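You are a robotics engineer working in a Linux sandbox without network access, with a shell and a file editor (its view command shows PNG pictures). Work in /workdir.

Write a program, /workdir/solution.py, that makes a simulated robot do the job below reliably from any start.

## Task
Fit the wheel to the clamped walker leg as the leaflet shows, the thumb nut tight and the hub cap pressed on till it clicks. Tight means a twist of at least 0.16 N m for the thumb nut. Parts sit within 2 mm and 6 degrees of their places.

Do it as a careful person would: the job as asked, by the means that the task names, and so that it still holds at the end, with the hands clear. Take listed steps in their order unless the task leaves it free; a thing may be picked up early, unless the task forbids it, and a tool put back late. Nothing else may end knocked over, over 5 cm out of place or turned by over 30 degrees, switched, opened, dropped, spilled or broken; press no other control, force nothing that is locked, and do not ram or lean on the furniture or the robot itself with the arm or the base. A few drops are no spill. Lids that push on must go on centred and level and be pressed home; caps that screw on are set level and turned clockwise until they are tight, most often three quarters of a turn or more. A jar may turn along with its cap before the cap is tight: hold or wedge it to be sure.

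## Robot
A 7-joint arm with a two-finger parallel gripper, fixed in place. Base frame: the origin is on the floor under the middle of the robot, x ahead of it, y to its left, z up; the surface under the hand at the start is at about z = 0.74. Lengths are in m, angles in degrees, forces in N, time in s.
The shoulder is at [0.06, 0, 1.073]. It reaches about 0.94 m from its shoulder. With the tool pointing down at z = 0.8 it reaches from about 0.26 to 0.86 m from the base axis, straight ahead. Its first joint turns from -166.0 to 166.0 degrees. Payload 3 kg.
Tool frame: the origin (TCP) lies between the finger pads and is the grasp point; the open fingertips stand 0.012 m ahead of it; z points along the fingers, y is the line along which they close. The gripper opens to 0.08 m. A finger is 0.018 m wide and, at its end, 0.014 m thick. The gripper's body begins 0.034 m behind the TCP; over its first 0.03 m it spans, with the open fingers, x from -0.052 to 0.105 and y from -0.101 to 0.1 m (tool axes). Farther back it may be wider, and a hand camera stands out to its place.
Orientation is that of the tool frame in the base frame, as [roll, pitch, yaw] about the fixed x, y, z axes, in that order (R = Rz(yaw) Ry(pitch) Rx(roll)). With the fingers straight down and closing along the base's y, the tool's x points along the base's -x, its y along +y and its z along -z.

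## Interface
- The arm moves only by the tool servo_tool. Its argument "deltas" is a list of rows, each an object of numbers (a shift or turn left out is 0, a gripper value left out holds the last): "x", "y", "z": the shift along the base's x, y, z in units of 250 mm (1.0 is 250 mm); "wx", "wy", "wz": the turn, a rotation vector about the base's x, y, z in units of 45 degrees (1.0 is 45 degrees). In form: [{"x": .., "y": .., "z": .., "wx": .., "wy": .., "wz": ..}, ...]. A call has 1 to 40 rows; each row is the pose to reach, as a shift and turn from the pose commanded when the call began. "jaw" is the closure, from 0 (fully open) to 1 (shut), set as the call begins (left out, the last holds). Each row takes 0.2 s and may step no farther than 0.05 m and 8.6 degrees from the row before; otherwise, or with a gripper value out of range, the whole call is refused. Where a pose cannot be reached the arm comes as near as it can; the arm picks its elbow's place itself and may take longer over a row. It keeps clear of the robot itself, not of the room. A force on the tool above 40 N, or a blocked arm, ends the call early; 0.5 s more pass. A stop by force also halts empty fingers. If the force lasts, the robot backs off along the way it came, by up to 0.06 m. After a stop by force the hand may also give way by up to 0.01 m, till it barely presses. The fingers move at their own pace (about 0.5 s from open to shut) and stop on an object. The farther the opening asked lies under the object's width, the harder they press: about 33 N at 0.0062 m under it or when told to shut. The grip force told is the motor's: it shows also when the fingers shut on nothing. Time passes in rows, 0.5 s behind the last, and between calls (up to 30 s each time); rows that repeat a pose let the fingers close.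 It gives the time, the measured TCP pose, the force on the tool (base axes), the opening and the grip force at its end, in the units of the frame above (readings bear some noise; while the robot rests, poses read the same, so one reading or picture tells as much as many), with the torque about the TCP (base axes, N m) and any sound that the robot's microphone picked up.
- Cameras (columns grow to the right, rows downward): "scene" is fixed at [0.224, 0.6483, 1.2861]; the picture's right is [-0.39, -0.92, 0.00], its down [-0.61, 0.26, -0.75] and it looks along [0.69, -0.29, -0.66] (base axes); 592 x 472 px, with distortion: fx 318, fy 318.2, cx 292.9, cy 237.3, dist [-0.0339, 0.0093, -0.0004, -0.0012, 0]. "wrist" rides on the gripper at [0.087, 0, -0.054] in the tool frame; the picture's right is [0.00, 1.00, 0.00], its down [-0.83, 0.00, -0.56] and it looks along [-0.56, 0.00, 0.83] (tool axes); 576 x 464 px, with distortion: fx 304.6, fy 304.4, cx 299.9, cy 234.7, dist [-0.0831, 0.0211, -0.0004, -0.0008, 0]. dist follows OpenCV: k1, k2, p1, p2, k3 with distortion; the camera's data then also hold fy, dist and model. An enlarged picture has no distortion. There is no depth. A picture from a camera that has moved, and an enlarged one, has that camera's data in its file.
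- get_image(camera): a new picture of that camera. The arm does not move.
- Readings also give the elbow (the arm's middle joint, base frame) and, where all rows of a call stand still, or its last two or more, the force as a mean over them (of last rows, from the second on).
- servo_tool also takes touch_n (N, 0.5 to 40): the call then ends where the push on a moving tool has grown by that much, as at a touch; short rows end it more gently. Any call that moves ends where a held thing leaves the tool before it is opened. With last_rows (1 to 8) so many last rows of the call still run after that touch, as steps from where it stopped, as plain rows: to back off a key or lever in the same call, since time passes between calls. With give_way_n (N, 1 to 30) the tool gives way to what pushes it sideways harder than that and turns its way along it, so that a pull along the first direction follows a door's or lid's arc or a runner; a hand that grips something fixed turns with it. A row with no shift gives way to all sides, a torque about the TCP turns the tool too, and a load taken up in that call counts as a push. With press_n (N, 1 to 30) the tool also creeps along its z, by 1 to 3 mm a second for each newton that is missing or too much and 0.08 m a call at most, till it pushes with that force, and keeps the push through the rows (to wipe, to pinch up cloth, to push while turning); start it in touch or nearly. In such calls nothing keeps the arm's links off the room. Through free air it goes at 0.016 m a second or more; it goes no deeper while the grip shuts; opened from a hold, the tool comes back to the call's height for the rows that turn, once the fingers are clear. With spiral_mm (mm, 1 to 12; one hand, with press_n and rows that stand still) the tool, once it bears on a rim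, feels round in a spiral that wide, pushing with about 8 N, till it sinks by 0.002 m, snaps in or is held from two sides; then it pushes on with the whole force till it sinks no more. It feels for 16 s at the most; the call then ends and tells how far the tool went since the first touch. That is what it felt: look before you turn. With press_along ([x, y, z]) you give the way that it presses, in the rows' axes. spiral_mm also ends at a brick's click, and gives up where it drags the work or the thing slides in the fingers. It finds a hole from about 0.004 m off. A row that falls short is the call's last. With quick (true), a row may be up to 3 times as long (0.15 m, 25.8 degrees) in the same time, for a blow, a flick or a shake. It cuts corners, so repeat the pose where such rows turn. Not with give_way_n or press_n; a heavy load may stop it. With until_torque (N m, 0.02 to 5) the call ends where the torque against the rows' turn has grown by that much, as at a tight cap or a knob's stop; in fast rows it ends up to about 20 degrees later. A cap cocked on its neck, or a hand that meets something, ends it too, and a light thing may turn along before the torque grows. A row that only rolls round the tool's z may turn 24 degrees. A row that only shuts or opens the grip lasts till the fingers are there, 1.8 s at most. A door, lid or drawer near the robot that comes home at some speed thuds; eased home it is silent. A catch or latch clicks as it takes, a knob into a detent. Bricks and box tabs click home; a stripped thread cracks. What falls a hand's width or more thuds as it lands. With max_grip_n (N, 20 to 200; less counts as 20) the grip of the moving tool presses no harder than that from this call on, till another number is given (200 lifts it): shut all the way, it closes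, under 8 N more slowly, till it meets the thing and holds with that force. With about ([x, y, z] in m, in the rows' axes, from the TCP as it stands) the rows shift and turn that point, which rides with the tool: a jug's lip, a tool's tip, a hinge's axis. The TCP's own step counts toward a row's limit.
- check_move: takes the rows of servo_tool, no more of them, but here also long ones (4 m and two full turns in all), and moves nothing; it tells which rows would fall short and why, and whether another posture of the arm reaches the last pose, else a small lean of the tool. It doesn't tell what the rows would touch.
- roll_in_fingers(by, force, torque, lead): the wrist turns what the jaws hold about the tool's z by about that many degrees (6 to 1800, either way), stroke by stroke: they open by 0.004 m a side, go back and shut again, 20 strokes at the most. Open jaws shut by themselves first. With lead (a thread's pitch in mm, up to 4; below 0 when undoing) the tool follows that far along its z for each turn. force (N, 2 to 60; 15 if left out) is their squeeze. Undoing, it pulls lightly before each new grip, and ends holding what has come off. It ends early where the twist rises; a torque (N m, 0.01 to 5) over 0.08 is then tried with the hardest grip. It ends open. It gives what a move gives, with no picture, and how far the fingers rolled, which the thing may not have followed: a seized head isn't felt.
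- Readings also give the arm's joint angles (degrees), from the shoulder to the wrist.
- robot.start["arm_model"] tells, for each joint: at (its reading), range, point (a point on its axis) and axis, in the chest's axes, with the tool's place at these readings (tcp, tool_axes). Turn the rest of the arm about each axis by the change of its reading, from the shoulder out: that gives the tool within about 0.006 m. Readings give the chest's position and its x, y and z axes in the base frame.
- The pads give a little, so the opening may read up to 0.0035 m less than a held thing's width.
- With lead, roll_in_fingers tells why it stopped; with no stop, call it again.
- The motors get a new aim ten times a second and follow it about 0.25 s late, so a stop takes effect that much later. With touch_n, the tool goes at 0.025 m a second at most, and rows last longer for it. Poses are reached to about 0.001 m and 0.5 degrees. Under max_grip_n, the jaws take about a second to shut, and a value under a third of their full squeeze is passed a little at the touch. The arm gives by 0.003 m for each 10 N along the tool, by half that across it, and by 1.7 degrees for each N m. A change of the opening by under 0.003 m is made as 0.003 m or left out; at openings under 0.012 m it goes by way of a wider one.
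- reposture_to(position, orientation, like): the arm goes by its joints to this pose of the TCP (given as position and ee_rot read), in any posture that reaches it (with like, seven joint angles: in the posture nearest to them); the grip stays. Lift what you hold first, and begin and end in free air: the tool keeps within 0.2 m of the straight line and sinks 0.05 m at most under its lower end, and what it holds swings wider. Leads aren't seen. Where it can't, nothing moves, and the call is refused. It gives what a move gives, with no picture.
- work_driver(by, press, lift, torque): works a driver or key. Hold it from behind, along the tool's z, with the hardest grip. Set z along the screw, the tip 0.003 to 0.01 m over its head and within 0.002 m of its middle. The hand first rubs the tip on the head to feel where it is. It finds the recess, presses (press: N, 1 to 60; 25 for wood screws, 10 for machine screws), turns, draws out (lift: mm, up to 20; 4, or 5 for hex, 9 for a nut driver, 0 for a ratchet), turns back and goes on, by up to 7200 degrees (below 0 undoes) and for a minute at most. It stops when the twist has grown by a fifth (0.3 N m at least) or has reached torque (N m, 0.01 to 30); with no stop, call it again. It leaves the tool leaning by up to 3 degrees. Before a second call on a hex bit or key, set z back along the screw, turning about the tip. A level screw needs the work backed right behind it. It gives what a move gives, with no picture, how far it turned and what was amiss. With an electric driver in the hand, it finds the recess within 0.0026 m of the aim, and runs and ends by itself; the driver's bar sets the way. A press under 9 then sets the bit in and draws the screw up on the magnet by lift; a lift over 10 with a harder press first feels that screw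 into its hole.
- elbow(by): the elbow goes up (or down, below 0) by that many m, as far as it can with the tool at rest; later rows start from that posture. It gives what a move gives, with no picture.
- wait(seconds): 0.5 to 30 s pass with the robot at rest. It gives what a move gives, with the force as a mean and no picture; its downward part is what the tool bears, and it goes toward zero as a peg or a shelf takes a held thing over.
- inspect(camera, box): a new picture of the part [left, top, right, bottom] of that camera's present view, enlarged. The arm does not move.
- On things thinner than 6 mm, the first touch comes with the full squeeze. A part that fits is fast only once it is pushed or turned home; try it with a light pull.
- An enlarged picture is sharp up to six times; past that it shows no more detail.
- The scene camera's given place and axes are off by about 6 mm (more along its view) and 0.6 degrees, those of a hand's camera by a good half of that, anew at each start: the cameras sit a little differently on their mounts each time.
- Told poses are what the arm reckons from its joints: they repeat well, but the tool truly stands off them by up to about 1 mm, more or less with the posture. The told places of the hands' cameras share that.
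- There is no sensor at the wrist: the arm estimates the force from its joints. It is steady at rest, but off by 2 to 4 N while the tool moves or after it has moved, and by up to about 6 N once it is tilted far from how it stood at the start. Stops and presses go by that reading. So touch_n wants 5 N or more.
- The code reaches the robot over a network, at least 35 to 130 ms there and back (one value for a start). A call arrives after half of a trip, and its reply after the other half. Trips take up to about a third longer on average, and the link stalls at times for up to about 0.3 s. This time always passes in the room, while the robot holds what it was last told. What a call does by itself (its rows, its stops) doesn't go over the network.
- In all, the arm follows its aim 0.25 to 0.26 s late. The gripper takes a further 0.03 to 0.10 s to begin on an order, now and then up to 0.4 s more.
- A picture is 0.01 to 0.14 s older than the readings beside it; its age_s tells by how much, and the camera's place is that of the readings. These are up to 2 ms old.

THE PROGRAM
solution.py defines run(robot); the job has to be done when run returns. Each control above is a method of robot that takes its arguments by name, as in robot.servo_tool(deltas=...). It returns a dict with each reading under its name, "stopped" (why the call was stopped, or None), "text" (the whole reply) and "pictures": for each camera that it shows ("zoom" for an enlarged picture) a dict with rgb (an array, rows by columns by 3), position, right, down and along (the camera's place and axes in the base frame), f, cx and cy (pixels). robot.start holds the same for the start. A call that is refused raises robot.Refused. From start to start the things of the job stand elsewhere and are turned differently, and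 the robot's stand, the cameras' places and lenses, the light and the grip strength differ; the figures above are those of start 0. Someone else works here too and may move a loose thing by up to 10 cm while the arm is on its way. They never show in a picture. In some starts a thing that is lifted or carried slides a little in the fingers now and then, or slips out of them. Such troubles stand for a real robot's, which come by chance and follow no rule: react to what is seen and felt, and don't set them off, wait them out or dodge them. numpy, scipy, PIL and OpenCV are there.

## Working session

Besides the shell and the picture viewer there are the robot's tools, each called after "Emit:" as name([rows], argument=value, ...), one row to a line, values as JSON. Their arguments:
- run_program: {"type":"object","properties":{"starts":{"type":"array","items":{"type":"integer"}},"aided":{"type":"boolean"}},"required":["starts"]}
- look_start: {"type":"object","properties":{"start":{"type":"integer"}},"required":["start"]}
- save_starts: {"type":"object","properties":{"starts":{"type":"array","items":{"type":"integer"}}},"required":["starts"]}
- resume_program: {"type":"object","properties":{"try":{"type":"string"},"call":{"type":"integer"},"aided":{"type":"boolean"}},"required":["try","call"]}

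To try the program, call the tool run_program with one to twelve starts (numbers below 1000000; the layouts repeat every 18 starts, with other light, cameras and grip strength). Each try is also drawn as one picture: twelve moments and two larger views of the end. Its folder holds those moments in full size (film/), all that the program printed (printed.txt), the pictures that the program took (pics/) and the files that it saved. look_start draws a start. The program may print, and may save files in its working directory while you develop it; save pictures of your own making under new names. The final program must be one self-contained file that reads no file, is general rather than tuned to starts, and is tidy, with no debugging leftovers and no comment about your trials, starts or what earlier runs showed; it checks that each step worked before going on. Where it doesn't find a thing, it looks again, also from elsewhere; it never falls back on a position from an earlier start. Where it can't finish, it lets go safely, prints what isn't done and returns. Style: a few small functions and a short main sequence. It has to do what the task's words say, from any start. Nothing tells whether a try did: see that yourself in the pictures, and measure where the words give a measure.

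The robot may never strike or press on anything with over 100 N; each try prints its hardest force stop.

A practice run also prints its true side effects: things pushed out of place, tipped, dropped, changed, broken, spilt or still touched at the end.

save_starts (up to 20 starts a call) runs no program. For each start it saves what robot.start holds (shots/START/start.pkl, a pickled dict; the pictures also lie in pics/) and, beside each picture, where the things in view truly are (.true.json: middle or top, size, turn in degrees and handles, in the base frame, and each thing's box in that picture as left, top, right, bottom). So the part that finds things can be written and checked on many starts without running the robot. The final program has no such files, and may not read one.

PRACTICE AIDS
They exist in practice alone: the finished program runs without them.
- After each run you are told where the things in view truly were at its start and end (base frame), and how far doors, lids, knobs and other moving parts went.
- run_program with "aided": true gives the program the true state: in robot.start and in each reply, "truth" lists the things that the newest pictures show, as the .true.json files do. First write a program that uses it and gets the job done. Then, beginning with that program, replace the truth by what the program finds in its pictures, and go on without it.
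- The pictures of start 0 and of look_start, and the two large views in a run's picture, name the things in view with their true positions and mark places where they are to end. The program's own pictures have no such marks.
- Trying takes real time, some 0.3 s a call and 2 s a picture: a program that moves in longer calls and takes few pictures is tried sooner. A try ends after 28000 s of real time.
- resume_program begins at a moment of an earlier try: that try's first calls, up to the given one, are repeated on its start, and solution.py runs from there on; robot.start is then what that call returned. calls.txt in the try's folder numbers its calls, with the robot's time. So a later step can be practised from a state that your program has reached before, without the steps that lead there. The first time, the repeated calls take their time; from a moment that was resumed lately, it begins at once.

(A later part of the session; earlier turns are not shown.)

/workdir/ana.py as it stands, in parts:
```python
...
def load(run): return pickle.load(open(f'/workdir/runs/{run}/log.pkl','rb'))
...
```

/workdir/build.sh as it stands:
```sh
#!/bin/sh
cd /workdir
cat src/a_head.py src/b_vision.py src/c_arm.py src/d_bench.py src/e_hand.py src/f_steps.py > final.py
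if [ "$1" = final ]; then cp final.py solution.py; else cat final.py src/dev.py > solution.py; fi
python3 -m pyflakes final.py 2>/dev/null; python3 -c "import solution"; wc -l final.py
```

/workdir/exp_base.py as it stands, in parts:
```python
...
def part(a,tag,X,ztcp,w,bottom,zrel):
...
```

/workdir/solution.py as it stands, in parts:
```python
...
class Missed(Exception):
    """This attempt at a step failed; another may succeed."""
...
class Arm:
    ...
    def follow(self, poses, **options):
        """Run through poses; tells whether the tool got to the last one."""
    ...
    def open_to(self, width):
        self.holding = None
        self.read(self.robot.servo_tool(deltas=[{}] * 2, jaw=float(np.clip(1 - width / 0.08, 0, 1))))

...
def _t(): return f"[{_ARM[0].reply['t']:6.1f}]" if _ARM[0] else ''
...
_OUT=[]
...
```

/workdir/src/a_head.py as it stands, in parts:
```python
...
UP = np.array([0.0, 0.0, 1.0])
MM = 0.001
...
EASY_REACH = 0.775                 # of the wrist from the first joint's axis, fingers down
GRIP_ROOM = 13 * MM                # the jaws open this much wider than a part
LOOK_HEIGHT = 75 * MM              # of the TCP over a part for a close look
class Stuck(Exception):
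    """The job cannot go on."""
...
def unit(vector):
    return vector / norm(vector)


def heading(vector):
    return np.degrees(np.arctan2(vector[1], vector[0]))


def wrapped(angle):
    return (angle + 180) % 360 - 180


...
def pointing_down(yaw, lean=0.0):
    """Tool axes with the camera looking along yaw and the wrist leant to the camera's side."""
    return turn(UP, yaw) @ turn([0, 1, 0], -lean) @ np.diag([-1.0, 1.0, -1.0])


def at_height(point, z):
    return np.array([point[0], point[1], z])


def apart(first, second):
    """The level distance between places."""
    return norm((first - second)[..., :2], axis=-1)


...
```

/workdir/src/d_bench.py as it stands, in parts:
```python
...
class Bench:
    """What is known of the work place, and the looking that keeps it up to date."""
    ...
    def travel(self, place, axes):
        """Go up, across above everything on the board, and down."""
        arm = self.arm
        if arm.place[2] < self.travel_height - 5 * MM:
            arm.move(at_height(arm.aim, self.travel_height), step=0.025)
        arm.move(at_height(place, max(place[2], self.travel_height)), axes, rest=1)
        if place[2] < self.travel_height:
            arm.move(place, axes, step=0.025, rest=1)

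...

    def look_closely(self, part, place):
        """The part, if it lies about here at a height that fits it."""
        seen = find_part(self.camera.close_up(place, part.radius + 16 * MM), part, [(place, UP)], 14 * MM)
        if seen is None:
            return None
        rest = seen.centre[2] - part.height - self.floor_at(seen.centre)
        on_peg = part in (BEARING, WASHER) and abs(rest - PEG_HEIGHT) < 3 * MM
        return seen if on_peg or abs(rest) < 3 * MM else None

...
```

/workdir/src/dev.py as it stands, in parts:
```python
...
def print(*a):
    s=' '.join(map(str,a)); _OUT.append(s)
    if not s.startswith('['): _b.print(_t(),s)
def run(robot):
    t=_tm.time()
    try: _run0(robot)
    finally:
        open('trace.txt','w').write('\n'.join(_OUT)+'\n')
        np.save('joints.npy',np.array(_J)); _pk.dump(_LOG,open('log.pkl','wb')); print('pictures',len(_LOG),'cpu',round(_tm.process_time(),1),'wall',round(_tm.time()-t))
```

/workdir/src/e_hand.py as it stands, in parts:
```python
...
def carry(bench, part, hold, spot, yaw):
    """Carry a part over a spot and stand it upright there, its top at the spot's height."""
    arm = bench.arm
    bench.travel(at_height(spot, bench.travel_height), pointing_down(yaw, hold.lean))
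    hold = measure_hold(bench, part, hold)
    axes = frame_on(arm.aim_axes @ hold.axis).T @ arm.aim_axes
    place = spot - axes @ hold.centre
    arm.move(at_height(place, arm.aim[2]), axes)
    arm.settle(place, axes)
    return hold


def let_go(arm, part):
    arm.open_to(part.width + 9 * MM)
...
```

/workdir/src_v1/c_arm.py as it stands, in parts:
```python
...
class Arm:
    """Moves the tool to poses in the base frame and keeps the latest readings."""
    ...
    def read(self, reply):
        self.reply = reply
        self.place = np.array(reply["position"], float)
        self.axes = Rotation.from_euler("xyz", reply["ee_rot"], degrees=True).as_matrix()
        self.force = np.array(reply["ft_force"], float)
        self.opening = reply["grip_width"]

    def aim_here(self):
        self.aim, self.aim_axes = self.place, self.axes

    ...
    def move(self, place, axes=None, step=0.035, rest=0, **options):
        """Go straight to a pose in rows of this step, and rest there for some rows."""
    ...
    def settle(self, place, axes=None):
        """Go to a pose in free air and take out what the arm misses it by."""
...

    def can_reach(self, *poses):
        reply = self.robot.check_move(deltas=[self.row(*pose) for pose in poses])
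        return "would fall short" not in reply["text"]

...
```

```bash
cd /workdir && python3 - <<'E'
import numpy as np
np.set_printoptions(precision=2,suppress=True,linewidth=200)
J=np.load('runs/021_start208/joints.npy')
for r in J[:75]:
    print(f"{r[0]:6.1f}",r[1:4],f"r={np.hypot(r[1]-.06,r[2]):.2f} yaw {(r[6]+360)%360-180:5.0f}",np.round(r[7:14]).astype(int),r[16])
for s in (208,201,203,210):
    J=np.load(f'runs/021_start{s}/joints.npy'); print(s,J[:,7:14].min(0),J[:,7:14].max(0),J[:,16].min())
E
```

```text
   0.0 [0.38 0.2  1.1 ] r=0.38 yaw     0 [ 32 -32   0 145   0  67  32] 1.3849
   3.4 [0.35 0.34 1.11] r=0.44 yaw    49 [ 45 -20   3 134   1  66  -1] 1.398
   5.8 [0.37 0.42 1.05] r=0.52 yaw     0 [ 42  -4  12 126   1  57  53] 1.394
  26.7 [0.49 0.22 0.92] r=0.48 yaw     0 [ 28   2  -1 140   0  37  27] 1.3849
  28.4 [0.43 0.22 0.91] r=0.43 yaw     0 [ 30  -4   1 150   0  34  31] 1.3942
  29.8 [0.43 0.22 0.84] r=0.43 yaw     0 [ 30   8   1 151   0  22  31] 1.3749
  31.5 [0.43 0.22 0.91] r=0.43 yaw     0 [ 30  -4   2 150   1  34  31] 1.394
  33.5 [0.43 0.22 0.91] r=0.43 yaw   -45 [ 27  -4   4 150   0  34  76] 1.3941
  34.8 [0.43 0.22 0.84] r=0.43 yaw   -45 [ 27   8   4 151  -2  22  78] 1.3748
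  36.6 [0.43 0.22 0.91] r=0.43 yaw   -45 [ 26  -4   5 150   1  34  76] 1.3942
  38.8 [0.37 0.22 0.91] r=0.38 yaw     0 [ 22 -14  10 166 -46  13  76] 1.3989
  39.9 [0.37 0.22 0.88] r=0.38 yaw     0 [ 14  -7  16 163 -65  10  93] 1.3959
  41.5 [0.37 0.22 0.91] r=0.38 yaw     0 [ 21 -14  12 166 -45  13  76] 1.3991
  44.6 [0.43 0.22 0.91] r=0.43 yaw    90 [ 55  -4 -24 150  -3  34 -57] 1.394
  46.0 [0.43 0.22 0.84] r=0.43 yaw    90 [ 54   8 -22 151   8  22 -64] 1.3741
  47.8 [0.43 0.22 0.91] r=0.43 yaw    90 [ 54  -4 -23 150  -4  34 -56] 1.3939
  51.6 [0.51 0.42 0.91] r=0.62 yaw   -32 [ 71  26 -29 112  17  47  65] 1.326
  52.6 [0.51 0.44 0.91] r=0.63 yaw   -40 [ 72  28 -30 109  18  48  72] 1.319
  55.9 [0.51 0.44 0.91] r=0.63 yaw    50 [ 58  25 -15 109   9  46 -12] 1.325
  58.2 [0.51 0.44 0.91] r=0.63 yaw    -0 [ 65  26 -22 109  13  47  36] 1.3228
  61.1 [0.37 0.42 1.05] r=0.52 yaw     0 [ 74  -4 -20 127  -2  57  55] 1.394
  80.4 [0.37 0.42 1.05] r=0.52 yaw     0 [ 74  -4 -20 126  -2  57  55] 1.394
  82.0 [0.39 0.42 0.91] r=0.54 yaw    30 [ 74  12 -22 129   8  39  16] 1.3652
  83.4 [0.39 0.42 0.84] r=0.54 yaw    30 [ 71  22 -18 130  14  30  12] 1.337
  85.5 [0.39 0.42 0.79] r=0.54 yaw    30 [ 68  29 -14 128  17  25  10] 1.311
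  87.5 [0.39 0.42 0.76] r=0.54 yaw    30 [ 66  32 -12 127  18  22   9] 1.2959
  89.3 [0.39 0.42 0.76] r=0.54 yaw    30 [ 66  32 -12 127  18  22   9] 1.2969
  90.7 [0.39 0.42 0.78] r=0.54 yaw    30 [ 69  30 -15 128  19  24   8] 1.3049
  92.5 [0.39 0.42 0.91] r=0.54 yaw    30 [ 73  12 -21 129   7  39  17] 1.365
  94.2 [0.52 0.44 0.91] r=0.63 yaw    -0 [ 68  28 -26 108  16  48  34] 1.3181
  96.4 [0.52 0.44 0.91] r=0.63 yaw    -0 [ 68  28 -26 108  16  48  34] 1.3181
  97.6 [0.52 0.44 0.88] r=0.63 yaw    -0 [ 67  31 -25 108  18  45  33] 1.306
 101.4 [0.52 0.44 0.85] r=0.63 yaw    -0 [ 66  34 -23 108  20  42  32] 1.2921
 103.6 [0.51 0.44 0.83] r=0.63 yaw    -0 [ 65  36 -22 108  20  40  31] 1.285
 104.8 [0.51 0.44 0.83] r=0.63 yaw    -0 [ 65  36 -22 108  20  40  31] 1.285
 105.9 [0.52 0.44 0.85] r=0.63 yaw    -0 [ 66  34 -23 108  19  42  32] 1.295
 107.1 [0.52 0.44 0.91] r=0.63 yaw    -0 [ 68  28 -26 108  17  48  34] 1.3179
 108.1 [0.52 0.44 0.91] r=0.63 yaw    -0 [ 68  28 -26 108  17  48  34] 1.3179
 111.1 [0.52 0.44 0.91] r=0.63 yaw    -0 [ 68  28 -27 107  16  49  34] 1.3171
 113.2 [0.43 0.22 0.91] r=0.43 yaw   -10 [ 66  -5 -36 151  -6  34  45] 1.3941
 114.6 [0.43 0.22 0.84] r=0.43 yaw   -10 [ 69   9 -36 151  14  22  31] 1.3739
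 116.5 [0.43 0.22 0.79] r=0.43 yaw   -10 [ 62  19 -25 148  28  17  20] 1.348
 118.5 [0.43 0.22 0.77] r=0.43 yaw   -10 [ 57  23 -20 146  34  14  16] 1.3319
 120.3 [0.43 0.22 0.77] r=0.43 yaw   -10 [ 57  23 -20 146  34  14  16] 1.3329
 121.7 [0.43 0.22 0.78] r=0.43 yaw   -10 [ 60  21 -23 148  30  15  19] 1.3421
 123.5 [0.43 0.22 0.91] r=0.43 yaw   -10 [ 69  -5 -39 150  -6  34  45] 1.393
 125.8 [0.51 0.44 0.91] r=0.63 yaw    -0 [ 71  28 -29 108  18  48  33] 1.3171
 127.6 [0.51 0.44 0.91] r=0.63 yaw    -0 [ 71  28 -29 108  18  48  33] 1.3169
 128.8 [0.51 0.44 0.88] r=0.63 yaw    -0 [ 69  31 -27 108  20  45  32] 1.3041
 132.6 [0.51 0.44 0.85] r=0.63 yaw    -0 [ 70  35 -27 108  23  43  30] 1.289
 134.7 [0.51 0.44 0.83] r=0.63 yaw    -0 [ 69  37 -26 108  24  41  29] 1.2809
 135.9 [0.51 0.44 0.83] r=0.63 yaw    -0 [ 69  37 -26 108  24  41  29] 1.2809
 137.1 [0.51 0.44 0.85] r=0.63 yaw    -0 [ 70  35 -27 108  22  43  30] 1.2911
 138.3 [0.51 0.44 0.91] r=0.63 yaw    -0 [ 71  29 -30 108  18  49  33] 1.3158
 139.3 [0.51 0.44 0.91] r=0.63 yaw    -0 [ 71  29 -30 108  18  49  33] 1.3158
 143.1 [0.51 0.44 0.91] r=0.63 yaw    -0 [ 71  28 -29 108  18  48  33] 1.317
 144.7 [0.4  0.47 0.91] r=0.58 yaw    30 [ 76  19 -22 120  11  43  17] 1.3462
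 146.1 [0.4  0.47 0.84] r=0.58 yaw    30 [ 75  28 -21 119  17  35  12] 1.3148
 148.0 [0.4  0.47 0.79] r=0.59 yaw    30 [ 72  35 -17 118  20  30  11] 1.288
 150.0 [0.4  0.47 0.76] r=0.59 yaw    30 [ 71  38 -16 117  21  28  10] 1.273
 151.7 [0.4  0.48 0.76] r=0.59 yaw    30 [ 71  38 -16 117  21  28  10] 1.273
 153.1 [0.4  0.48 0.78] r=0.59 yaw    30 [ 72  36 -16 117  20  29  10] 1.282
 155.1 [0.4  0.47 0.91] r=0.58 yaw    30 [ 77  20 -24 119  11  43  17] 1.345
 156.6 [0.38 0.49 0.91] r=0.58 yaw     0 [ 85  20 -29 120  14  43  47] 1.3451
 158.4 [0.38 0.49 0.91] r=0.58 yaw     0 [ 85  20 -29 120  14  43  47] 1.3451
 160.2 [0.38 0.49 0.79] r=0.58 yaw     0 [ 78  35 -20 119  23  30  41] 1.2881
 163.6 [0.38 0.49 0.76] r=0.58 yaw     0 [ 77  38 -18 117  25  28  40] 1.273
 164.8 [0.38 0.49 0.76] r=0.58 yaw     0 [ 77  38 -18 117  25  28  40] 1.2719
 166.0 [0.38 0.49 0.78] r=0.58 yaw     0 [ 78  36 -20 118  23  30  41] 1.285
 167.3 [0.38 0.49 0.78] r=0.58 yaw     0 [ 78  36 -20 118  23  30  41] 1.285
 169.1 [0.38 0.49 0.91] r=0.58 yaw     0 [ 84  20 -28 120  13  43  48] 1.3458
 170.8 [0.42 0.62 0.91] r=0.72 yaw     0 [ 78  42 -24  84  18  58  50] 1.258
 172.2 [0.42 0.62 0.86] r=0.72 yaw     0 [ 77  46 -22  85  20  53  49] 1.2358
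 174.7 [0.42 0.62 0.81] r=0.72 yaw     0 [ 77  52 -21  83  22  49  48] 1.2079
 176.7 [0.42 0.62 0.78] r=0.72 yaw     0 [ 76  54 -20  82  23  48  48] 1.1941
208 [ 13.5 -31.8 -43.4  82.2 -65.2   7.8 -64.2] [ 85.4  54.3  16.4 166.3  41.4  67.1  93.2] 1.1941
201 [ 33.3 -20.8 -16.   59.5 -51.6  15.2 -39.1] [ 74.2  65.1  11.8 152.9  14.2  69.4 104.3] 1.131
203 [  0.8 -28.7 -81.4  71.5 -69.4   1.7 -99.1] [ 62.4  67.9 -28.  159.2  61.2  73.3  76.9] 1.138
210 [ 36.5  -8.  -27.7  55.  -39.   11.4 -57.6] [ 71.2  65.9  15.  142.3  18.3  75.9  85. ] 1.1271
```

```bash
cd /workdir && python3 - <<'E'
def sub(f,a,b,n=1):
    s=open(f).read(); assert s.count(a)>=1,(f,a); open(f,'w').write(s.replace(a,b,n))
C='src/c_arm.py'; B='src/d_bench.py'; H='src/e_hand.py'; A='src/a_head.py'
sub(C,'''    def can_reach(self''','''    def unwind(self):
        """Draw the hand up and in, where there is room, and take the plain elbow-up posture."""
        out = unit((self.aim - self.shoulder) * [1, 1, 0])
        self.move(at_height(self.aim, self.shoulder[2]))
        self.move(self.shoulder + 0.45 * out, rest=1)
        like = [heading(out), -15, 0, 135, 0, 60, wrapped(heading(out) - heading(-self.axes[:, 0]))]
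        with suppress(self.robot.Refused):
            self.read(self.robot.reposture_to(position=self.reply["position"], orientation=self.reply["ee_rot"],
                                              like=np.round(like).tolist()))
            self.aim_here()

    def can_reach(self''')
sub(B,'''        arm.move(at_height(place, max(place[2], self.travel_height)), axes, rest=1)
''','''        above = at_height(place, max(place[2], self.travel_height))
        arm.move(above, axes, rest=1)
        if abs(arm.reply["joint angles"][0]) > WOUND_UP:
            arm.unwind()
            arm.move(above + 0.03 * UP, axes)
            arm.move(above, axes, rest=1)
''')
sub(A,'''GRIP_ROOM = 13''','''WOUND_UP = 135                     # of the first joint: the arm has little room left to turn
GRIP_ROOM = 13''')
sub(H,'''    arm.settle(place, axes)
    return hold
''','''    arm.settle(place, axes)
    if apart(arm.place, place) > 3 * MM:
        raise Stuck(f"the arm cannot bring the {part.name} to its place")
    return hold
''')
E
./build.sh; cat >> solution.py <<'E'
def run(robot):
    robot.start.setdefault('arm_model',dict(point=[[0.06,0,0]]))
    robot.start['pictures']=robot.get_image(camera='wrist')['pictures']
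    b=Bench(Arm(robot)); a=b.arm; b.axle=np.array([0.515,0.4401,0.8636])
    for p in ([0.42,0.62,0.86],[0.355,0.22,0.84],[0.515,0.44,0.9135]):
        b.travel(np.array(p),pointing_down(0)); _b.print(a.place,a.reply['joint angles'],a.reply['t'])
    for r in _J: _b.print(np.round(r,3).tolist())
    _b.print('\n'.join(_OUT))
E
```

```text
1058 final.py
```

Emit:
resume_program(try="018_start208", call=82)

```text
start 208: the program ran to its end; ended at 146 s after 14 calls; force stops 0; side effects: none; picture: runs/022_start208/film.png
truly, at the start (base frame, m): spacer sleeve middle [0.391, 0.424, 0.756], turned 100.0 degrees; wheel bearing middle [0.355, 0.22, 0.759], turned -90.0 degrees; walker wheel middle [0.42, 0.622, 0.766], turned -109.0 degrees; wheel bearing middle [0.43, 0.22, 0.759], turned -90.0 degrees; brass washer middle [0.355, 0.295, 0.758], turned -90.0 degrees; thumb nut middle [0.402, 0.475, 0.755], turned 85.0 degrees; hub cap middle [0.425, 0.32, 0.757], turned -90.0 degrees; clamped walker leg middle [0.515, 0.333, 0.806], turned -90.0 degrees; day cup middle [0.51, 0.026, 0.755], turned -90.0 degrees; wheel kit board middle [0.43, 0.42, 0.75], turned -90.0 degrees; day cup middle [0.58, 0.047, 0.755], turned -90.0 degrees
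truly, at the end (base frame, m): spacer sleeve middle [0.515, 0.44, 0.808], turned 110.0 degrees; wheel bearing middle [0.355, 0.22, 0.759], turned -90.0 degrees; walker wheel middle [0.42, 0.622, 0.766], turned -109.0 degrees; wheel bearing middle [0.515, 0.44, 0.818], turned -79.0 degrees; brass washer middle [0.355, 0.295, 0.758], turned -90.0 degrees; thumb nut middle [0.402, 0.475, 0.755], turned 85.0 degrees; hub cap middle [0.425, 0.32, 0.757], turned -90.0 degrees; clamped walker leg middle [0.515, 0.333, 0.806], turned -90.0 degrees; wheel kit board middle [0.43, 0.42, 0.75], turned -90.0 degrees; walker wheel leaflet middle [0.749, 0.498, 0.873], turned -92.0 degrees; day cup middle [0.58, 0.047, 0.755], turned -90.0 degrees; day cup middle [0.51, 0.026, 0.755], turned -90.0 degrees
[0.4202 0.6197 0.8599] [53.6, 44.0, 7.8, 85.3, -7.0, 51.1, 63.8] 135.7
[0.3551 0.2203 0.8397] [34.4, 0.6, 2.3, 161.9, 0.1, 17.4, 36.8] 141.4
[0.5142 0.44   0.9134] [41.2, 25.1, 3.1, 108.4, -1.8, 46.4, 45.4] 146.0
[123.0, 0.515, 0.44, 0.914, -179.8, -0.1, 180.0, 162.3, -71.6, -96.5, 102.4, -73.1, 80.3, 82.2, 0.373, -0.014, 1.164]
[124.0, 0.508, 0.454, 0.914, -179.9, -0.1, 179.6, 163.8, -82.8, -89.1, 101.0, -82.7, 89.6, 85.2, 0.384, -0.008, 1.114]
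[125.6, 0.509, 0.453, 1.053, 180.0, 0.1, 179.7, 163.8, -54.7, -93.2, 95.6, -55.0, 84.1, 76.9, 0.333, 0.006, 1.252]
[127.6, 0.376, 0.32, 1.073, 179.8, 0.1, 179.6, 128.1, -57.4, -66.2, 132.5, -51.0, 83.3, 85.7, 0.273, -0.149, 1.271]
[130.8, 0.376, 0.32, 1.073, 179.9, 0.0, 179.8, 43.6, -16.9, 1.6, 136.7, 0.6, 60.1, 45.1, 0.049, -0.007, 1.399]
[133.3, 0.42, 0.62, 0.943, -180.0, 0.0, 179.8, 53.3, 37.5, 8.5, 83.4, -6.0, 59.6, 63.3, 0.204, 0.213, 1.274]
[134.3, 0.42, 0.62, 0.913, 179.9, 0.1, 179.8, 53.4, 39.4, 8.3, 84.8, -6.3, 56.1, 63.5, 0.208, 0.219, 1.265]
[135.7, 0.42, 0.62, 0.86, 179.9, 0.1, 179.8, 53.6, 44.0, 7.8, 85.3, -7.0, 51.1, 63.8, 0.216, 0.231, 1.243]
[136.9, 0.42, 0.619, 0.913, 179.9, 0.1, 179.8, 53.3, 39.5, 8.3, 84.7, -6.3, 56.1, 63.4, 0.208, 0.219, 1.265]
[140.1, 0.355, 0.22, 0.913, 179.8, 0.1, 179.8, 35.1, -14.1, 1.7, 161.6, 1.0, 32.3, 36.2, 0.061, 0.004, 1.4]
[141.4, 0.355, 0.22, 0.84, 179.9, 0.1, 179.9, 34.4, 0.6, 2.3, 161.9, 0.1, 17.4, 36.8, 0.129, 0.051, 1.388]
[142.6, 0.355, 0.22, 0.913, 179.9, 0.1, 179.8, 37.7, -14.1, -1.0, 161.6, -0.4, 32.3, 37.1, 0.063, 0.001, 1.4]
[145.0, 0.514, 0.44, 0.913, 179.9, 0.0, 179.9, 41.2, 25.1, 3.1, 108.3, -1.8, 46.5, 45.4, 0.214, 0.141, 1.324]
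[146.0, 0.514, 0.44, 0.913, 179.9, 0.1, 179.8, 41.2, 25.1, 3.1, 108.4, -1.8, 46.4, 45.4, 0.214, 0.141, 1.324]
[ 124.0]    ! out of reach, approached as far as the arm can: row 1 (row 1: joint 1 at its end (1 is at the shoulder) [0.5083 0.4543 0.9137] [1.1 0.3 0.4] 0.0305
[ 125.6]    ! out of reach, approached as far as the arm can: row 5 (row 5: joint 1 at its end (1 is at the shoulder) [0.5094 0.4527 1.0528] [ 0.4 -0.9  0.5] 0.0305
```

```bash
cd /workdir && python3 - <<'E'
s=open('src/d_bench.py').read()
s=s.replace("            arm.move(above + 0.03 * UP, axes)\n","")
open('src/d_bench.py','w').write(s)
E
./build.sh; for f in runs/01[3-8]*/trace.txt runs/021*/trace.txt; do grep -H -B2 "not in the fingers" $f | grep -v "^--" | grep -v "Another\|plan_grasp" | sed 's/trace.txt//; s/runs.//; s/look_closely//; s/stopped in row/row/; s/the held thing left the tool/left/' | cut -c1-170; done
```

```text
1057 final.py
016_start12/-[ 181.0]   wheel [0.4569 0.6927 0.7829] -> S([0.4562 0.6934 0.7824] tilt 0.2 q0.61) 
016_start12/-[ 191.8]    ! row 5: left [0.4561 0.6939 0.9136] [0.  2.  1.3] 0.0
016_start12/-[ 356.4]   thumb nut [0.4711 0.4563 0.7619] -> S([0.4716 0.4566 0.7615] tilt 0.1 q0.86) 
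016_start12/-[ 366.1]    ! row 4: left [0.4713 0.4567 0.8602] [0.9 0.5 0.1] 0.0
016_start12/-[ 403.7]   thumb nut [0.4711 0.4551 0.7619] -> S([0.4712 0.456  0.7616] tilt 0.1 q0.85) 
016_start12/-[ 412.7]    ! heard: thud | row 6: left [0.4708 0.4563 0.9136] [-0.2 -0.4  1.1] 0.0
016_start15/-[ 243.0]   wheel [0.5245 0.6266 0.7834] -> S([0.5241 0.6265 0.7834] tilt 0.3 q0.43) 
016_start15/-[ 400.9]   thumb nut [0.5821 0.3642 0.7624] -> S([0.5825 0.3642 0.7623] tilt 0.3 q0.75) 
017_start113/-[  97.0]   bearing [ 0.477  -0.2373  0.7618] -> S([ 0.4775 -0.2364  0.7618] tilt 0.1 q1.00) 
017_start113/-[ 106.9]    ! heard: thud | row 5: left [ 0.615  -0.2148  0.9127] [ 1.5  0.7 -1.4] 0.0
017_start115/-[ 127.0]   hub cap [0.4885 0.335  0.7617] -> S([0.4878 0.3351 0.7614] tilt 0.2 q0.98) 
017_start116/-[  68.0]   spacer sleeve [0.3916 0.3363 0.7632] -> S([0.3921 0.3364 0.763 ] tilt 0.5 q0.72) 
017_start116/-[ 217.1]   bearing [0.4048 0.1695 0.7632] -> S([0.405  0.1701 0.7632] tilt 0.2 q1.00) 
017_start116/-[ 225.1]    ! row 3: left [0.4049 0.171  0.8466] [-0.6  1.9 -1.8] 0.0
017_start120/-[ 132.3]   hub cap [0.5268 0.5005 0.7608] -> S([0.5267 0.4994 0.7609] tilt 0.2 q0.99) 
018_start200/-[  67.9]   spacer sleeve [0.4402 0.4704 0.7633] -> S([0.4398 0.4703 0.7634] tilt 0.5 q0.68) 
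018_start206/-[ 155.4]   wheel [0.3716 0.5451 0.7831] -> S([0.3718 0.5453 0.7834] tilt 0.1 q0.71) 
018_start206/-[ 163.8]    ! row 4: left [0.3717 0.5457 0.8755] [-0.6 -0.2  0.3] 0.0
021_start203/-[ 177.7]   wheel [0.8029 0.032  0.7841] -> S([0.8012 0.0297 0.7843] tilt 0.4 q0.72) 
021_start203/-[ 185.6]    ! row 4: left [0.8016 0.0296 0.8002] [-0.4  0.4 -1.4] 0.0
```

```bash
cd /workdir && cat > src/drop.py <<'E'

# ---- development: let go of each part once, to exercise the recovery
_pick0=pick; _DROPPED={}; _RNG=np.random.default_rng()
def pick(bench, part):
    hold=_pick0(bench, part); arm=bench.arm
    if _DROPPED.get(part,0)<1:
        _DROPPED[part]=_DROPPED.get(part,0)+1
        side=0
        if _RNG.random()<0.4:
            arm.move(at_height(arm.aim,bench.travel_height),step=0.025)
            way=(bench.axle-arm.aim)*[1,1,0]; side=_RNG.uniform(0,max(0.0,norm(way)-0.11-part.radius))
            arm.move(arm.aim+unit(way)*side); go=unit(way)*0.035
        else:
            arm.move(arm.aim+_RNG.uniform(0,0.11)*UP,step=0.025); go=0.03*UP
        _b.print(_t(),'DROP',part.name,np.round(arm.place,3),'side',round(side,3))
        arm.holding=None
        arm.follow([(arm.aim+go*k/2,arm.aim_axes) for k in (1,2,2)],jaw=float(1-(part.width+0.004)/0.08))
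        arm.open_to(part.width+GRIP_ROOM)
        raise Missed('dropped')
    return hold
_print1=print
def print(*a):
    if a and str(a[0]).endswith('dropped.'): _OUT.append(a[0])
    else: _print1(*a)
E
./build.sh; cat src/drop.py >> solution.py; python3 -c "import solution"
```

```text
1057 final.py
```

Emit:
run_program(starts=[1,2,3,5,7,8,9,12])

```text
start 1: the program ran to its end; ended at 452 s after 225 calls; force stops 0; side effects: none; picture: runs/023_start1/film.png
truly, at the start (base frame, m): spacer sleeve middle [0.332, 0.473, 0.756], turned -135.0 degrees; wheel bearing middle [0.355, 0.27, 0.759], turned -90.0 degrees; walker wheel middle [0.394, 0.659, 0.766], turned 139.0 degrees; wheel bearing middle [0.43, 0.27, 0.759], turned -90.0 degrees; brass washer middle [0.355, 0.345, 0.758], turned -90.0 degrees; thumb nut middle [0.4, 0.452, 0.755], turned 137.0 degrees; hub cap middle [0.425, 0.37, 0.757], turned -90.0 degrees
truly, at the end (base frame, m): spacer sleeve middle [0.515, 0.49, 0.808], turned -102.0 degrees; wheel bearing middle [0.515, 0.49, 0.818], turned -88.0 degrees; walker wheel middle [0.394, 0.659, 0.766], turned 139.0 degrees; wheel bearing middle [0.467, 0.357, 0.759], turned -85.0 degrees; brass washer middle [0.355, 0.345, 0.758], turned -90.0 degrees; thumb nut middle [0.4, 0.452, 0.755], turned 137.0 degrees; hub cap middle [0.425, 0.37, 0.757], turned -90.0 degrees; clamped walker leg middle [0.515, 0.383, 0.806], turned -90.0 degrees; day cup middle [0.51, 0.076, 0.755], turned -90.0 degrees; day cup middle [0.58, 0.097, 0.755], turned -90.0 degrees; day cup middle [0.51, 0.003, 0.755], turned -90.0 degrees; wheel kit board middle [0.43, 0.47, 0.75], turned -90.0 degrees; day cup middle [0.58, 0.025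, 0.755], turned -90.0 degrees; timer battery middle [0.66, 0.083, 0.769], turned -90.0 degrees; day cup middle [0.51, -0.07, 0.755], turned -90.0 degrees; timer battery middle [0.66, 0.037, 0.769], turned -90.0 degrees
[  98.7] DROP spacer sleeve [0.369 0.476 0.913] side 0.037
[ 225.8] DROP bearing [0.462 0.351 0.913] side 0.086
[ 432.8] Stopped: the bearing is not to be found where the hand can take it. Not fitted: wheel, upper bearing, washer, thumb nut, hub cap.
[ 451.7] pictures 103 cpu 249.7 wall 872

start 2: the program ran to its end; ended at 771 s after 425 calls; force stops 0; side effects: none; picture: runs/023_start2/film.png
truly, at the start (base frame, m): spacer sleeve middle [0.44, 0.47, 0.756], turned -131.0 degrees; wheel bearing middle [0.405, 0.22, 0.759], turned -90.0 degrees; walker wheel middle [0.411, 0.609, 0.766], turned -162.0 degrees; wheel bearing middle [0.48, 0.22, 0.759], turned -90.0 degrees; brass washer middle [0.405, 0.295, 0.758], turned -90.0 degrees; thumb nut middle [0.379, 0.369, 0.755], turned 142.0 degrees; hub cap middle [0.441, 0.392, 0.757], turned -162.0 degrees
truly, at the end (base frame, m): walker wheel middle [0.565, 0.44, 0.834], turned -162.0 degrees; hub cap middle [0.565, 0.44, 0.868], turned -152.0 degrees; clamped walker leg middle [0.565, 0.333, 0.806], turned -90.0 degrees; wheel kit board middle [0.48, 0.42, 0.75], turned -90.0 degrees; walker wheel leaflet middle [0.834, 0.415, 0.873], turned -97.0 degrees
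[  94.1] DROP spacer sleeve [0.448 0.468 0.913] side 0.008
[ 197.4] DROP bearing [0.48  0.22  0.822] side 0
[ 277.1] DROP wheel [0.426 0.592 0.913] side 0.022
[ 383.0] DROP washer [0.468 0.352 0.913] side 0.084
[ 418.1] Another attempt is needed: the washer is not in the fingers.
[ 483.8] DROP thumb nut [0.379 0.368 0.79 ] side 0
[ 727.0] DROP hub cap [0.444 0.393 0.913] side 0.003
[ 769.4] The wheel is fitted, the thumb nut is tight and the hub cap has clicked on.
[ 771.4] pictures 113 cpu 188.5 wall 982

start 3: the program ran to its end; ended at 816 s after 443 calls; force stops 0; side effects: none; picture: runs/023_start3/film.png
truly, at the start (base frame, m): spacer sleeve middle [0.45, 0.546, 0.756], turned -179.0 degrees; wheel bearing middle [0.355, 0.37, 0.759], turned -90.0 degrees; walker wheel middle [0.329, 0.746, 0.766], turned 160.0 degrees; wheel bearing middle [0.43, 0.37, 0.759], turned -90.0 degrees; brass washer middle [0.355, 0.445, 0.758], turned -90.0 degrees; thumb nut middle [0.385, 0.529, 0.755], turned -63.0 degrees; hub cap middle [0.427, 0.617, 0.757], turned 128.0 degrees; wheel kit board middle [0.43, 0.57, 0.75], turned -90.0 degrees; clamped walker leg middle [0.515, 0.482, 0.806], turned -90.0 degrees
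truly, at the end (base frame, m): walker wheel middle [0.515, 0.59, 0.834], turned 140.0 degrees; hub cap middle [0.515, 0.59, 0.868], turned 128.0 degrees; clamped walker leg middle [0.515, 0.483, 0.806], turned -90.0 degrees; wheel kit board middle [0.43, 0.57, 0.75], turned -90.0 degrees; walker wheel leaflet middle [0.796, 0.493, 0.873], turned -89.0 degrees
[  93.2] DROP spacer sleeve [0.45  0.547 0.913] side 0.0
[ 133.8] Another attempt is needed: the spacer sleeve is not in the fingers.
[ 209.2] DROP bearing [0.45  0.422 0.913] side 0.056
[ 280.7] DROP hub cap [0.427 0.617 0.785] side 0
[ 386.3] DROP wheel [0.329 0.746 0.905] side 0
[ 493.6] DROP washer [0.39  0.476 0.914] side 0.047
[ 554.5] DROP thumb nut [0.39  0.531 0.914] side 0.006
[ 814.1] The wheel is fitted, the thumb nut is tight and the hub cap has clicked on.
[ 816.4] pictures 111 cpu 205.1 wall 1046

start 5: the program ran to its end; ended at 754 s after 399 calls; force stops 0; side effects: none; picture: runs/023_start5/film.png
truly, at the start (base frame, m): spacer sleeve middle [0.665, -0.137, 0.756], turned -133.0 degrees; wheel bearing middle [0.477, -0.237, 0.759], turned -135.0 degrees; walker wheel middle [0.801, 0.03, 0.766], turned -81.0 degrees; wheel bearing middle [0.53, -0.29, 0.759], turned -135.0 degrees; brass washer middle [0.53, -0.184, 0.758], turned -135.0 degrees; thumb nut middle [0.591, -0.146, 0.755], turned 163.0 degrees; hub cap middle [0.714, -0.12, 0.757], turned 129.0 degrees; day cup middle [0.45, -0.484, 0.755], turned -135.0 degrees; clamped walker leg middle [0.67, -0.27, 0.806], turned -135.0 degrees; day cup middle [0.398, -0.535, 0.755], turned -135.0 degrees; day cup middle [0.514, -0.518, 0.755], turned -135.0 degrees; day cup middle [0.463, -0.569,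 0.755], turned -135.0 degrees; wheel kit board middle [0.672, -0.148, 0.75], turned -135.0 degrees; day cup middle [0.346, -0.587, 0.755], turned -135.0 degrees; timer battery middle [0.561, -0.585, 0.769], turned -135.0 degrees; day cup middle [0.412, -0.62, 0.755], turned -135.0 degrees
truly, at the end (base frame, m): walker wheel middle [0.746, -0.194, 0.834], turned -81.0 degrees; hub cap middle [0.746, -0.194, 0.868], turned 128.0 degrees; clamped walker leg middle [0.67, -0.27, 0.806], turned -135.0 degrees; wheel kit board middle [0.672, -0.149, 0.75], turned -135.0 degrees; walker wheel leaflet middle [0.836, -0.465, 0.873], turned -128.0 degrees
[  93.1] DROP spacer sleeve [ 0.665 -0.138  0.875] side 0
[ 167.3] DROP bearing [ 0.53  -0.29   0.791] side 0
[ 239.6] DROP hub cap [ 0.714 -0.12   0.853] side 0
[ 313.2] DROP wheel [0.796 0.011 0.914] side 0.02
[ 417.6] DROP washer [ 0.53  -0.184  0.785] side 0
[ 477.5] DROP thumb nut [ 0.59  -0.146  0.85 ] side 0
[ 751.7] The wheel is fitted, the thumb nut is tight and the hub cap has clicked on.
[ 753.9] pictures 98 cpu 171.8 wall 943

start 7: the program ran to its end; ended at 881 s after 500 calls; force stops 0; side effects: none; picture: runs/023_start7/film.png
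truly, at the start (base frame, m): spacer sleeve middle [0.489, 0.441, 0.756], turned -110.0 degrees; wheel bearing middle [0.405, 0.22, 0.759], turned -90.0 degrees; walker wheel middle [0.415, 0.565, 0.766], turned -34.0 degrees; wheel bearing middle [0.48, 0.22, 0.759], turned -90.0 degrees; brass washer middle [0.405, 0.295, 0.758], turned -90.0 degrees; thumb nut middle [0.411, 0.342, 0.755], turned -177.0 degrees; hub cap middle [0.487, 0.335, 0.757], turned -56.0 degrees; clamped walker leg middle [0.565, 0.333, 0.806], turned -90.0 degrees; wheel kit board middle [0.48, 0.42, 0.75], turned -90.0 degrees
truly, at the end (base frame, m): walker wheel middle [0.566, 0.44, 0.834], turned -34.0 degrees; hub cap middle [0.565, 0.44, 0.868], turned -59.0 degrees; clamped walker leg middle [0.565, 0.333, 0.806], turned -90.0 degrees; wheel kit board middle [0.48, 0.42, 0.75], turned -90.0 degrees; walker wheel leaflet middle [0.84, 0.403, 0.873], turned -87.0 degrees
[  91.0] DROP spacer sleeve [0.489 0.441 0.878] side 0
[ 166.2] DROP bearing [0.48  0.22  0.862] side 0
[ 242.3] DROP hub cap [0.488 0.336 0.914] side 0.001
[ 322.7] DROP wheel [0.415 0.565 0.907] side 0
[ 444.1] DROP washer [0.405 0.295 0.853] side 0
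[ 503.4] DROP thumb nut [0.455 0.371 0.914] side 0.052
[ 564.2] Another attempt is needed: the fingers met something beside the thumb nut.
[ 879.0] The wheel is fitted, the thumb nut is tight and the hub cap has clicked on.
[ 881.1] pictures 162 cpu 249.3 wall 1125

start 8: the program ran to its end; ended at 327 s after 142 calls; force stops 0; side effects: none; picture: runs/023_start8/film.png
truly, at the start (base frame, m): spacer sleeve middle [0.392, 0.336, 0.756], turned 55.0 degrees; wheel bearing middle [0.405, 0.17, 0.759], turned -90.0 degrees; walker wheel middle [0.372, 0.545, 0.766], turned 62.0 degrees; wheel bearing middle [0.48, 0.17, 0.759], turned -90.0 degrees; brass washer middle [0.405, 0.245, 0.758], turned -90.0 degrees; thumb nut middle [0.454, 0.331, 0.755], turned 130.0 degrees; hub cap middle [0.468, 0.423, 0.757], turned 66.0 degrees; wheel kit board middle [0.48, 0.37, 0.75], turned -90.0 degrees
truly, at the end (base frame, m): spacer sleeve middle [0.44, 0.388, 0.758], turned 158.0 degrees; wheel bearing middle [0.405, 0.17, 0.759], turned -90.0 degrees; walker wheel middle [0.372, 0.545, 0.766], turned 62.0 degrees; wheel bearing middle [0.48, 0.17, 0.759], turned -90.0 degrees; brass washer middle [0.405, 0.245, 0.758], turned -90.0 degrees; thumb nut middle [0.454, 0.331, 0.755], turned 130.0 degrees; hub cap middle [0.468, 0.423, 0.757], turned 66.0 degrees; day cup middle [0.56, -0.024, 0.755], turned -90.0 degrees; clamped walker leg middle [0.565, 0.283, 0.806], turned -90.0 degrees; day cup middle [0.63, -0.003, 0.755], turned -90.0 degrees; day cup middle [0.56, -0.097, 0.755], turned -90.0 degrees; wheel kit board middle [0.48, 0.37, 0.75], turned -90.0 degrees; day cup middle [0.63, -0.075, 0.755], turned -90.0 degrees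; timer battery middle [0.71, -0.017, 0.769], turned -90.0 degrees; day cup middle [0.56, -0.17, 0.755], turned -90.0 degrees; timer battery middle [0.71, -0.063, 0.769], turned -90.0 degrees
[ 101.0] Another attempt is needed: the spacer sleeve is not in the fingers.
[ 145.4] DROP spacer sleeve [0.436 0.377 0.913] side 0.011
[ 310.5] Stopped: the spacer sleeve is not to be found where the hand can take it. Not fitted: spacer sleeve, lower bearing, wheel, upper bearing, washer, thumb nut, hub cap.
[ 327.1] pictures 81 cpu 222.3 wall 776

start 9: the program ran to its end; ended at 769 s after 408 calls; force stops 0; side effects: none; picture: runs/023_start9/film.png
truly, at the start (base frame, m): spacer sleeve middle [0.433, 0.449, 0.756], turned -169.0 degrees; wheel bearing middle [0.555, 0.23, 0.759], turned -45.0 degrees; walker wheel middle [0.385, 0.562, 0.766], turned -67.0 degrees; wheel bearing middle [0.608, 0.283, 0.759], turned -45.0 degrees; brass washer middle [0.502, 0.283, 0.758], turned -45.0 degrees; thumb nut middle [0.426, 0.319, 0.755], turned 61.0 degrees; hub cap middle [0.489, 0.413, 0.757], turned -76.0 degrees; wheel kit board middle [0.467, 0.424, 0.75], turned -45.0 degrees; clamped walker leg middle [0.589, 0.422, 0.806], turned -45.0 degrees
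truly, at the end (base frame, m): walker wheel middle [0.514, 0.499, 0.834], turned -67.0 degrees; hub cap middle [0.513, 0.499, 0.868], turned -77.0 degrees; clamped walker leg middle [0.589, 0.423, 0.806], turned -45.0 degrees; wheel kit board middle [0.467, 0.424, 0.75], turned -45.0 degrees; walker wheel leaflet middle [0.698, 0.681, 0.873], turned -39.0 degrees
[  91.1] DROP spacer sleeve [0.433 0.448 0.868] side 0
[ 166.4] DROP bearing [0.608 0.283 0.802] side 0
[ 241.5] DROP hub cap [0.489 0.413 0.914] side 0.0
[ 311.8] DROP wheel [0.385 0.562 0.891] side 0
[ 442.7] DROP washer [0.503 0.308 0.913] side 0.026
[ 500.3] DROP thumb nut [0.426 0.318 0.849] side 0
[ 766.5] The wheel is fitted, the thumb nut is tight and the hub cap has clicked on.
[ 768.7] pictures 99 cpu 175.9 wall 988

start 12: the program ran to its end; ended at 493 s after 270 calls; force stops 0; side effects: none; picture: runs/023_start12/film.png
truly, at the start (base frame, m): spacer sleeve middle [0.53, 0.58, 0.756], turned -91.0 degrees; wheel bearing middle [0.455, 0.32, 0.759], turned -90.0 degrees; walker wheel middle [0.457, 0.693, 0.766], turned 6.0 degrees; wheel bearing middle [0.53, 0.32, 0.759], turned -90.0 degrees; brass washer middle [0.455, 0.395, 0.758], turned -90.0 degrees; thumb nut middle [0.472, 0.456, 0.755], turned 77.0 degrees; hub cap middle [0.527, 0.499, 0.757], turned 73.0 degrees; wheel kit board middle [0.53, 0.52, 0.75], turned -90.0 degrees; clamped walker leg middle [0.615, 0.433, 0.806], turned -90.0 degrees
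truly, at the end (base frame, m): spacer sleeve middle [0.615, 0.54, 0.808], turned -133.0 degrees; wheel bearing middle [0.615, 0.54, 0.818], turned -90.0 degrees; walker wheel middle [0.457, 0.693, 0.766], turned 6.0 degrees; wheel bearing middle [0.584, 0.411, 0.766], turned -88.0 degrees; brass washer middle [0.455, 0.395, 0.758], turned -90.0 degrees; thumb nut middle [0.472, 0.456, 0.755], turned 77.0 degrees; hub cap middle [0.47, 0.529, 0.757], turned 74.0 degrees; wheel kit board middle [0.53, 0.52, 0.75], turned -90.0 degrees; clamped walker leg middle [0.615, 0.433, 0.806], turned -90.0 degrees; walker wheel leaflet middle [0.846, 0.632, 0.873], turned -82.0 degrees
[  99.3] DROP spacer sleeve [0.53  0.58  0.913] side 0.0
[ 179.0] DROP bearing [0.565 0.41  0.914] side 0.096
[ 254.0] DROP hub cap [0.527 0.5   0.913] side 0.0
[ 490.6] Stopped: the bearing is not to be found where the hand can take it. Not fitted: wheel, upper bearing, washer, thumb nut, hub cap.
[ 493.2] pictures 106 cpu 229.0 wall 860
```

```bash
cd /workdir && grep -A14 "dropped" runs/023_start1/trace.txt | tail -22 | cut -c1-260 | grep -v "^--" | head -24; echo; sed -n '/dropped/,$p' runs/023_start8/trace.txt | cut -c1-160 | head -12; echo; grep -B14 -A12 "met something" runs/023_start7/trace.txt | cut -c1-200; echo; grep -B5 -A1 "washer is not" runs/023_start2/trace.txt | cut -c1-200;  grep -B3 "sleeve is not" runs/023_start3/trace.txt | cut -c1-200
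```

```text
[ 154.0] plan_grasp  spacer sleeve [0.4046 0.4195 0.7627] -> G([0.4046 0.4195 0.7637] yaw -44 lean 0) 
[ 178.5] look_closely  spacer sleeve [0.4046 0.4195 0.7627] -> S([0.4044 0.4195 0.7623] tilt 0.5 q0.69) 
[ 189.9]    seen S([0.5152 0.4902 0.9134] tilt 0.4 q0.53) pic 43
[ 189.9] measure_hold  spacer sleeve H([0.1 0.  1. ] ax [ 0. -0.] lean 0) -> H([ 0.1  0.  -0.7] ax [ 0. -0.] lean 0) 
[ 202.2] thread_on  0.8343 -> True [0.515  0.4897 0.8343] [1.  1.9 1.9]
[ 207.0]    seen S([0.5162 0.4903 0.813 ] tilt 0.9 q0.68) pic 44
Another attempt is needed: dropped.
[ 229.8]    NOT SEEN bearing height_on_axle:lower bearing pic 46
[ 232.8]    NOT SEEN bearing height_on_axle:lower bearing pic 47
[ 232.8] height_on_axle  lower bearing -> None axle [0.5152 0.4903 0.8633]
[ 236.2] survey  -> None wheel [[0.395, 0.658]]; hub cap [[0.424, 0.369]]; bearing [[0.354, 0.269], [0.463, 0.356], [0.423, 0.368]]; washer [[0.355, 0.344], [0.401, 0.451]]; thumb nut [[0.4, 0.452], [0.354, 0.345]]
[ 236.2] plan_grasp  bearing [0.3542 0.2693 0.7627] -> G([0.3542 0.2693 0.7692] yaw -0 lean 0) 
[ 258.2] look_closely  bearing [0.3542 0.2693 0.7627] -> S([0.3553 0.2705 0.7621] tilt 0.1 q1.00) 
[ 269.8]    seen S([0.5143 0.491  0.907 ] tilt 0.8 q0.97) pic 55
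[ 269.8] measure_hold  bearing H([ 0.6 -0.   6.9] ax [0.3 0.1] lean 0) -> H([ 0.6 -0.   6.5] ax [0.3 0.1] lean 0) 
[ 281.4] thread_on  0.8343 -> True [0.5159 0.4904 0.8341] [1.3 1.6 0.9]
[ 286.1]    seen S([0.516  0.49   0.8201] tilt 0.2 q0.66) pic 56
[ 286.1] height_on_axle  lower bearing -> 0.0005 axle [0.5152 0.4903 0.8633]
[ 286.1] plan_grasp  bearing [0.4634 0.3563 0.7627] -> None 
[ 293.4] survey  0 0 0 -> None wheel [[0.395, 0.658]]; hub cap [[0.424, 0.37]]; bearing [[0.463, 0.357], [0.422, 0.368]]; washer [[0.355, 0.344], [0.402, 0.452]]; thumb nut [[0.4, 0.452], [0.354, 0.346]]
[ 293.4] plan_grasp  bearing [0.4634 0.3569 0.7627] -> None 

Another attempt is needed: dropped.
[ 148.8]    NOT SEEN spacer sleeve height_on_axle:spacer sleeve pic 31
[ 151.8]    NOT SEEN spacer sleeve height_on_axle:spacer sleeve pic 32
[ 151.8] height_on_axle  spacer sleeve -> None axle [0.565  0.3901 0.8626]
[ 155.6] survey  -> None wheel [[0.372, 0.545]]; hub cap [[0.468, 0.423]]; bearing [[0.405, 0.169], [0.48, 0.169], [0.466, 0.414]]; washer [[0.405, 0.244], [0.4
[ 175.3] survey  0 0 0 -> None wheel [[0.372, 0.544]]; hub cap [[0.468, 0.423]]; bearing [[0.405, 0.169], [0.48, 0.169]]; washer [[0.405, 0.244], [0.455, 0.33]]
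[ 195.7] survey  0.0800 0 40 -> None wheel [[0.372, 0.544]]; hub cap [[0.468, 0.423]]; bearing [[0.481, 0.17]]; washer [[0.454, 0.331]]; thumb nut [[0.454, 0.33
[ 221.3] survey  -0.0800 0 -40 -> None hub cap [[0.468, 0.423]]; bearing [[0.405, 0.17], [0.48, 0.17]]; washer [[0.405, 0.244], [0.454, 0.33]]; thumb nut [[0.45
[ 244.2] survey  0.2500 0 0 -> None wheel [[0.372, 0.546]]; hub cap [[0.468, 0.423]]; bearing [[0.466, 0.423]]; washer [[0.455, 0.327], [0.374, 0.541]]; thumb n
[ 265.7] survey  0 0.1500 0 -> None wheel [[0.372, 0.545]]; hub cap [[0.468, 0.423]]; bearing [[0.405, 0.17], [0.48, 0.17]]; washer [[0.405, 0.244], [0.382, 0.5
[ 287.6] survey  0 -0.1000 0 -> None hub cap [[0.468, 0.423]]; bearing [[0.48, 0.169], [0.406, 0.169]]; washer [[0.454, 0.33], [0.406, 0.244]]; thumb nut [[0.45
[ 287.6] plan_grasp  spacer sleeve [0.6091 0.1863 0.7619] -> None 

[ 510.2]    NOT SEEN thumb nut height_on_axle:thumb nut pic 86
[ 510.2] height_on_axle  thumb nut -> None axle [0.5652 0.44   0.8643]
[ 512.8] survey  -> None hub cap [[0.473, 0.325]]; thumb nut [[0.459, 0.374]]
[ 512.8] plan_grasp  thumb nut [0.4593 0.3744 0.7622] -> None 
[ 521.2] survey  0 0 0 -> None hub cap [[0.473, 0.325], [0.467, 0.329]]; thumb nut [[0.459, 0.374]]
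[ 521.2] plan_grasp  thumb nut [0.4593 0.3744 0.7622] -> None 
[ 529.4] survey  0.0800 0 40 -> None hub cap [[0.473, 0.324]]; thumb nut [[0.459, 0.374]]
[ 529.4] plan_grasp  thumb nut [0.4593 0.374  0.7622] -> None 
[ 538.6] survey  -0.0800 0 -40 -> None hub cap [[0.473, 0.324], [0.55, 0.047]]; thumb nut [[0.459, 0.374]]
[ 538.6] plan_grasp  thumb nut [0.4593 0.3742 0.7622] -> None 
[ 548.6] survey  0.2500 0 0 -> None thumb nut [[0.46, 0.374]]
[ 548.6] plan_grasp  thumb nut [0.4599 0.3742 0.7622] -> G([0.4599 0.3742 0.7642] yaw -0 lean 0) 
[ 560.4] look_closely  thumb nut [0.4599 0.3742 0.7622] -> S([0.459  0.3737 0.7622] tilt 0.3 q0.66) 
[ 564.2]    ! stopped in row 7: touch [0.4591 0.3742 0.7725] [-0.4  0.9 -0.2] 0.04
Another attempt is needed: the fingers met something beside the thumb nut.
[ 567.5]    NOT SEEN thumb nut height_on_axle:thumb nut pic 118
[ 570.2]    NOT SEEN thumb nut height_on_axle:thumb nut pic 119
[ 570.2] height_on_axle  thumb nut -> None axle [0.5652 0.44   0.8643]
[ 573.2] survey  -> None hub cap [[0.474, 0.324]]; thumb nut [[0.459, 0.374]]
[ 573.2] plan_grasp  thumb nut [0.4593 0.3744 0.7622] -> None 
[ 581.8] survey  0 0 0 -> None hub cap [[0.473, 0.324]]; thumb nut [[0.459, 0.374]]
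[ 581.8] plan_grasp  thumb nut [0.4593 0.3744 0.7622] -> None 
[ 591.2] survey  0.0800 0 40 -> None hub cap [[0.474, 0.324]]; thumb nut [[0.459, 0.374]]
[ 591.2] plan_grasp  thumb nut [0.4593 0.374  0.7622] -> None 
[ 603.0] survey  -0.0800 0 -40 -> None hub cap [[0.475, 0.323], [0.55, 0.047]]; thumb nut [[0.46, 0.374]]
[ 603.0] plan_grasp  thumb nut [0.4599 0.3736 0.7622] -> None 
[ 613.8] survey  0.2500 0 0 -> None thumb nut [[0.46, 0.374]]

[ 389.7]    NOT SEEN washer height_on_axle:washer pic 69
[ 389.7] height_on_axle  washer -> None axle [0.565  0.44   0.8629]
[ 392.6] survey  -> None hub cap [[0.44, 0.391], [0.649, 0.446]]; washer [[0.469, 0.36], [0.379, 0.368]]; thumb nut [[0.378, 0.368], [0.468, 0.361]]
[ 392.6] plan_grasp  washer [0.4694 0.36   0.7571] -> G([0.4694 0.36   0.7651] yaw -10 lean 16) 
[ 408.2] look_closely  washer [0.4694 0.36   0.7571] -> S([0.4731 0.3598 0.7496] tilt 0.9 q0.60) 
Another attempt is needed: the washer is not in the fingers.
[ 421.6]    NOT SEEN washer height_on_axle:washer pic 77
[ 103.6] survey  -> None wheel [[0.328, 0.746]]; hub cap [[0.427, 0.618]]; bearing [[0.429, 0.371], [0.354, 0.371]]; washer [[0.355, 0.445], [0.386, 0.529]]; thumb nut [[0.385, 0.53], [0.354, 0.447]];
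[ 103.6] plan_grasp  spacer sleeve [0.4505 0.5495 0.7626] -> G([0.4505 0.5495 0.7636] yaw -0 lean 0) 
[ 126.9] look_closely  spacer sleeve [0.4505 0.5495 0.7626] -> S([0.4517 0.5489 0.7621] tilt 1.3 q0.63) 
Another attempt is needed: the spacer sleeve is not in the fingers.
```

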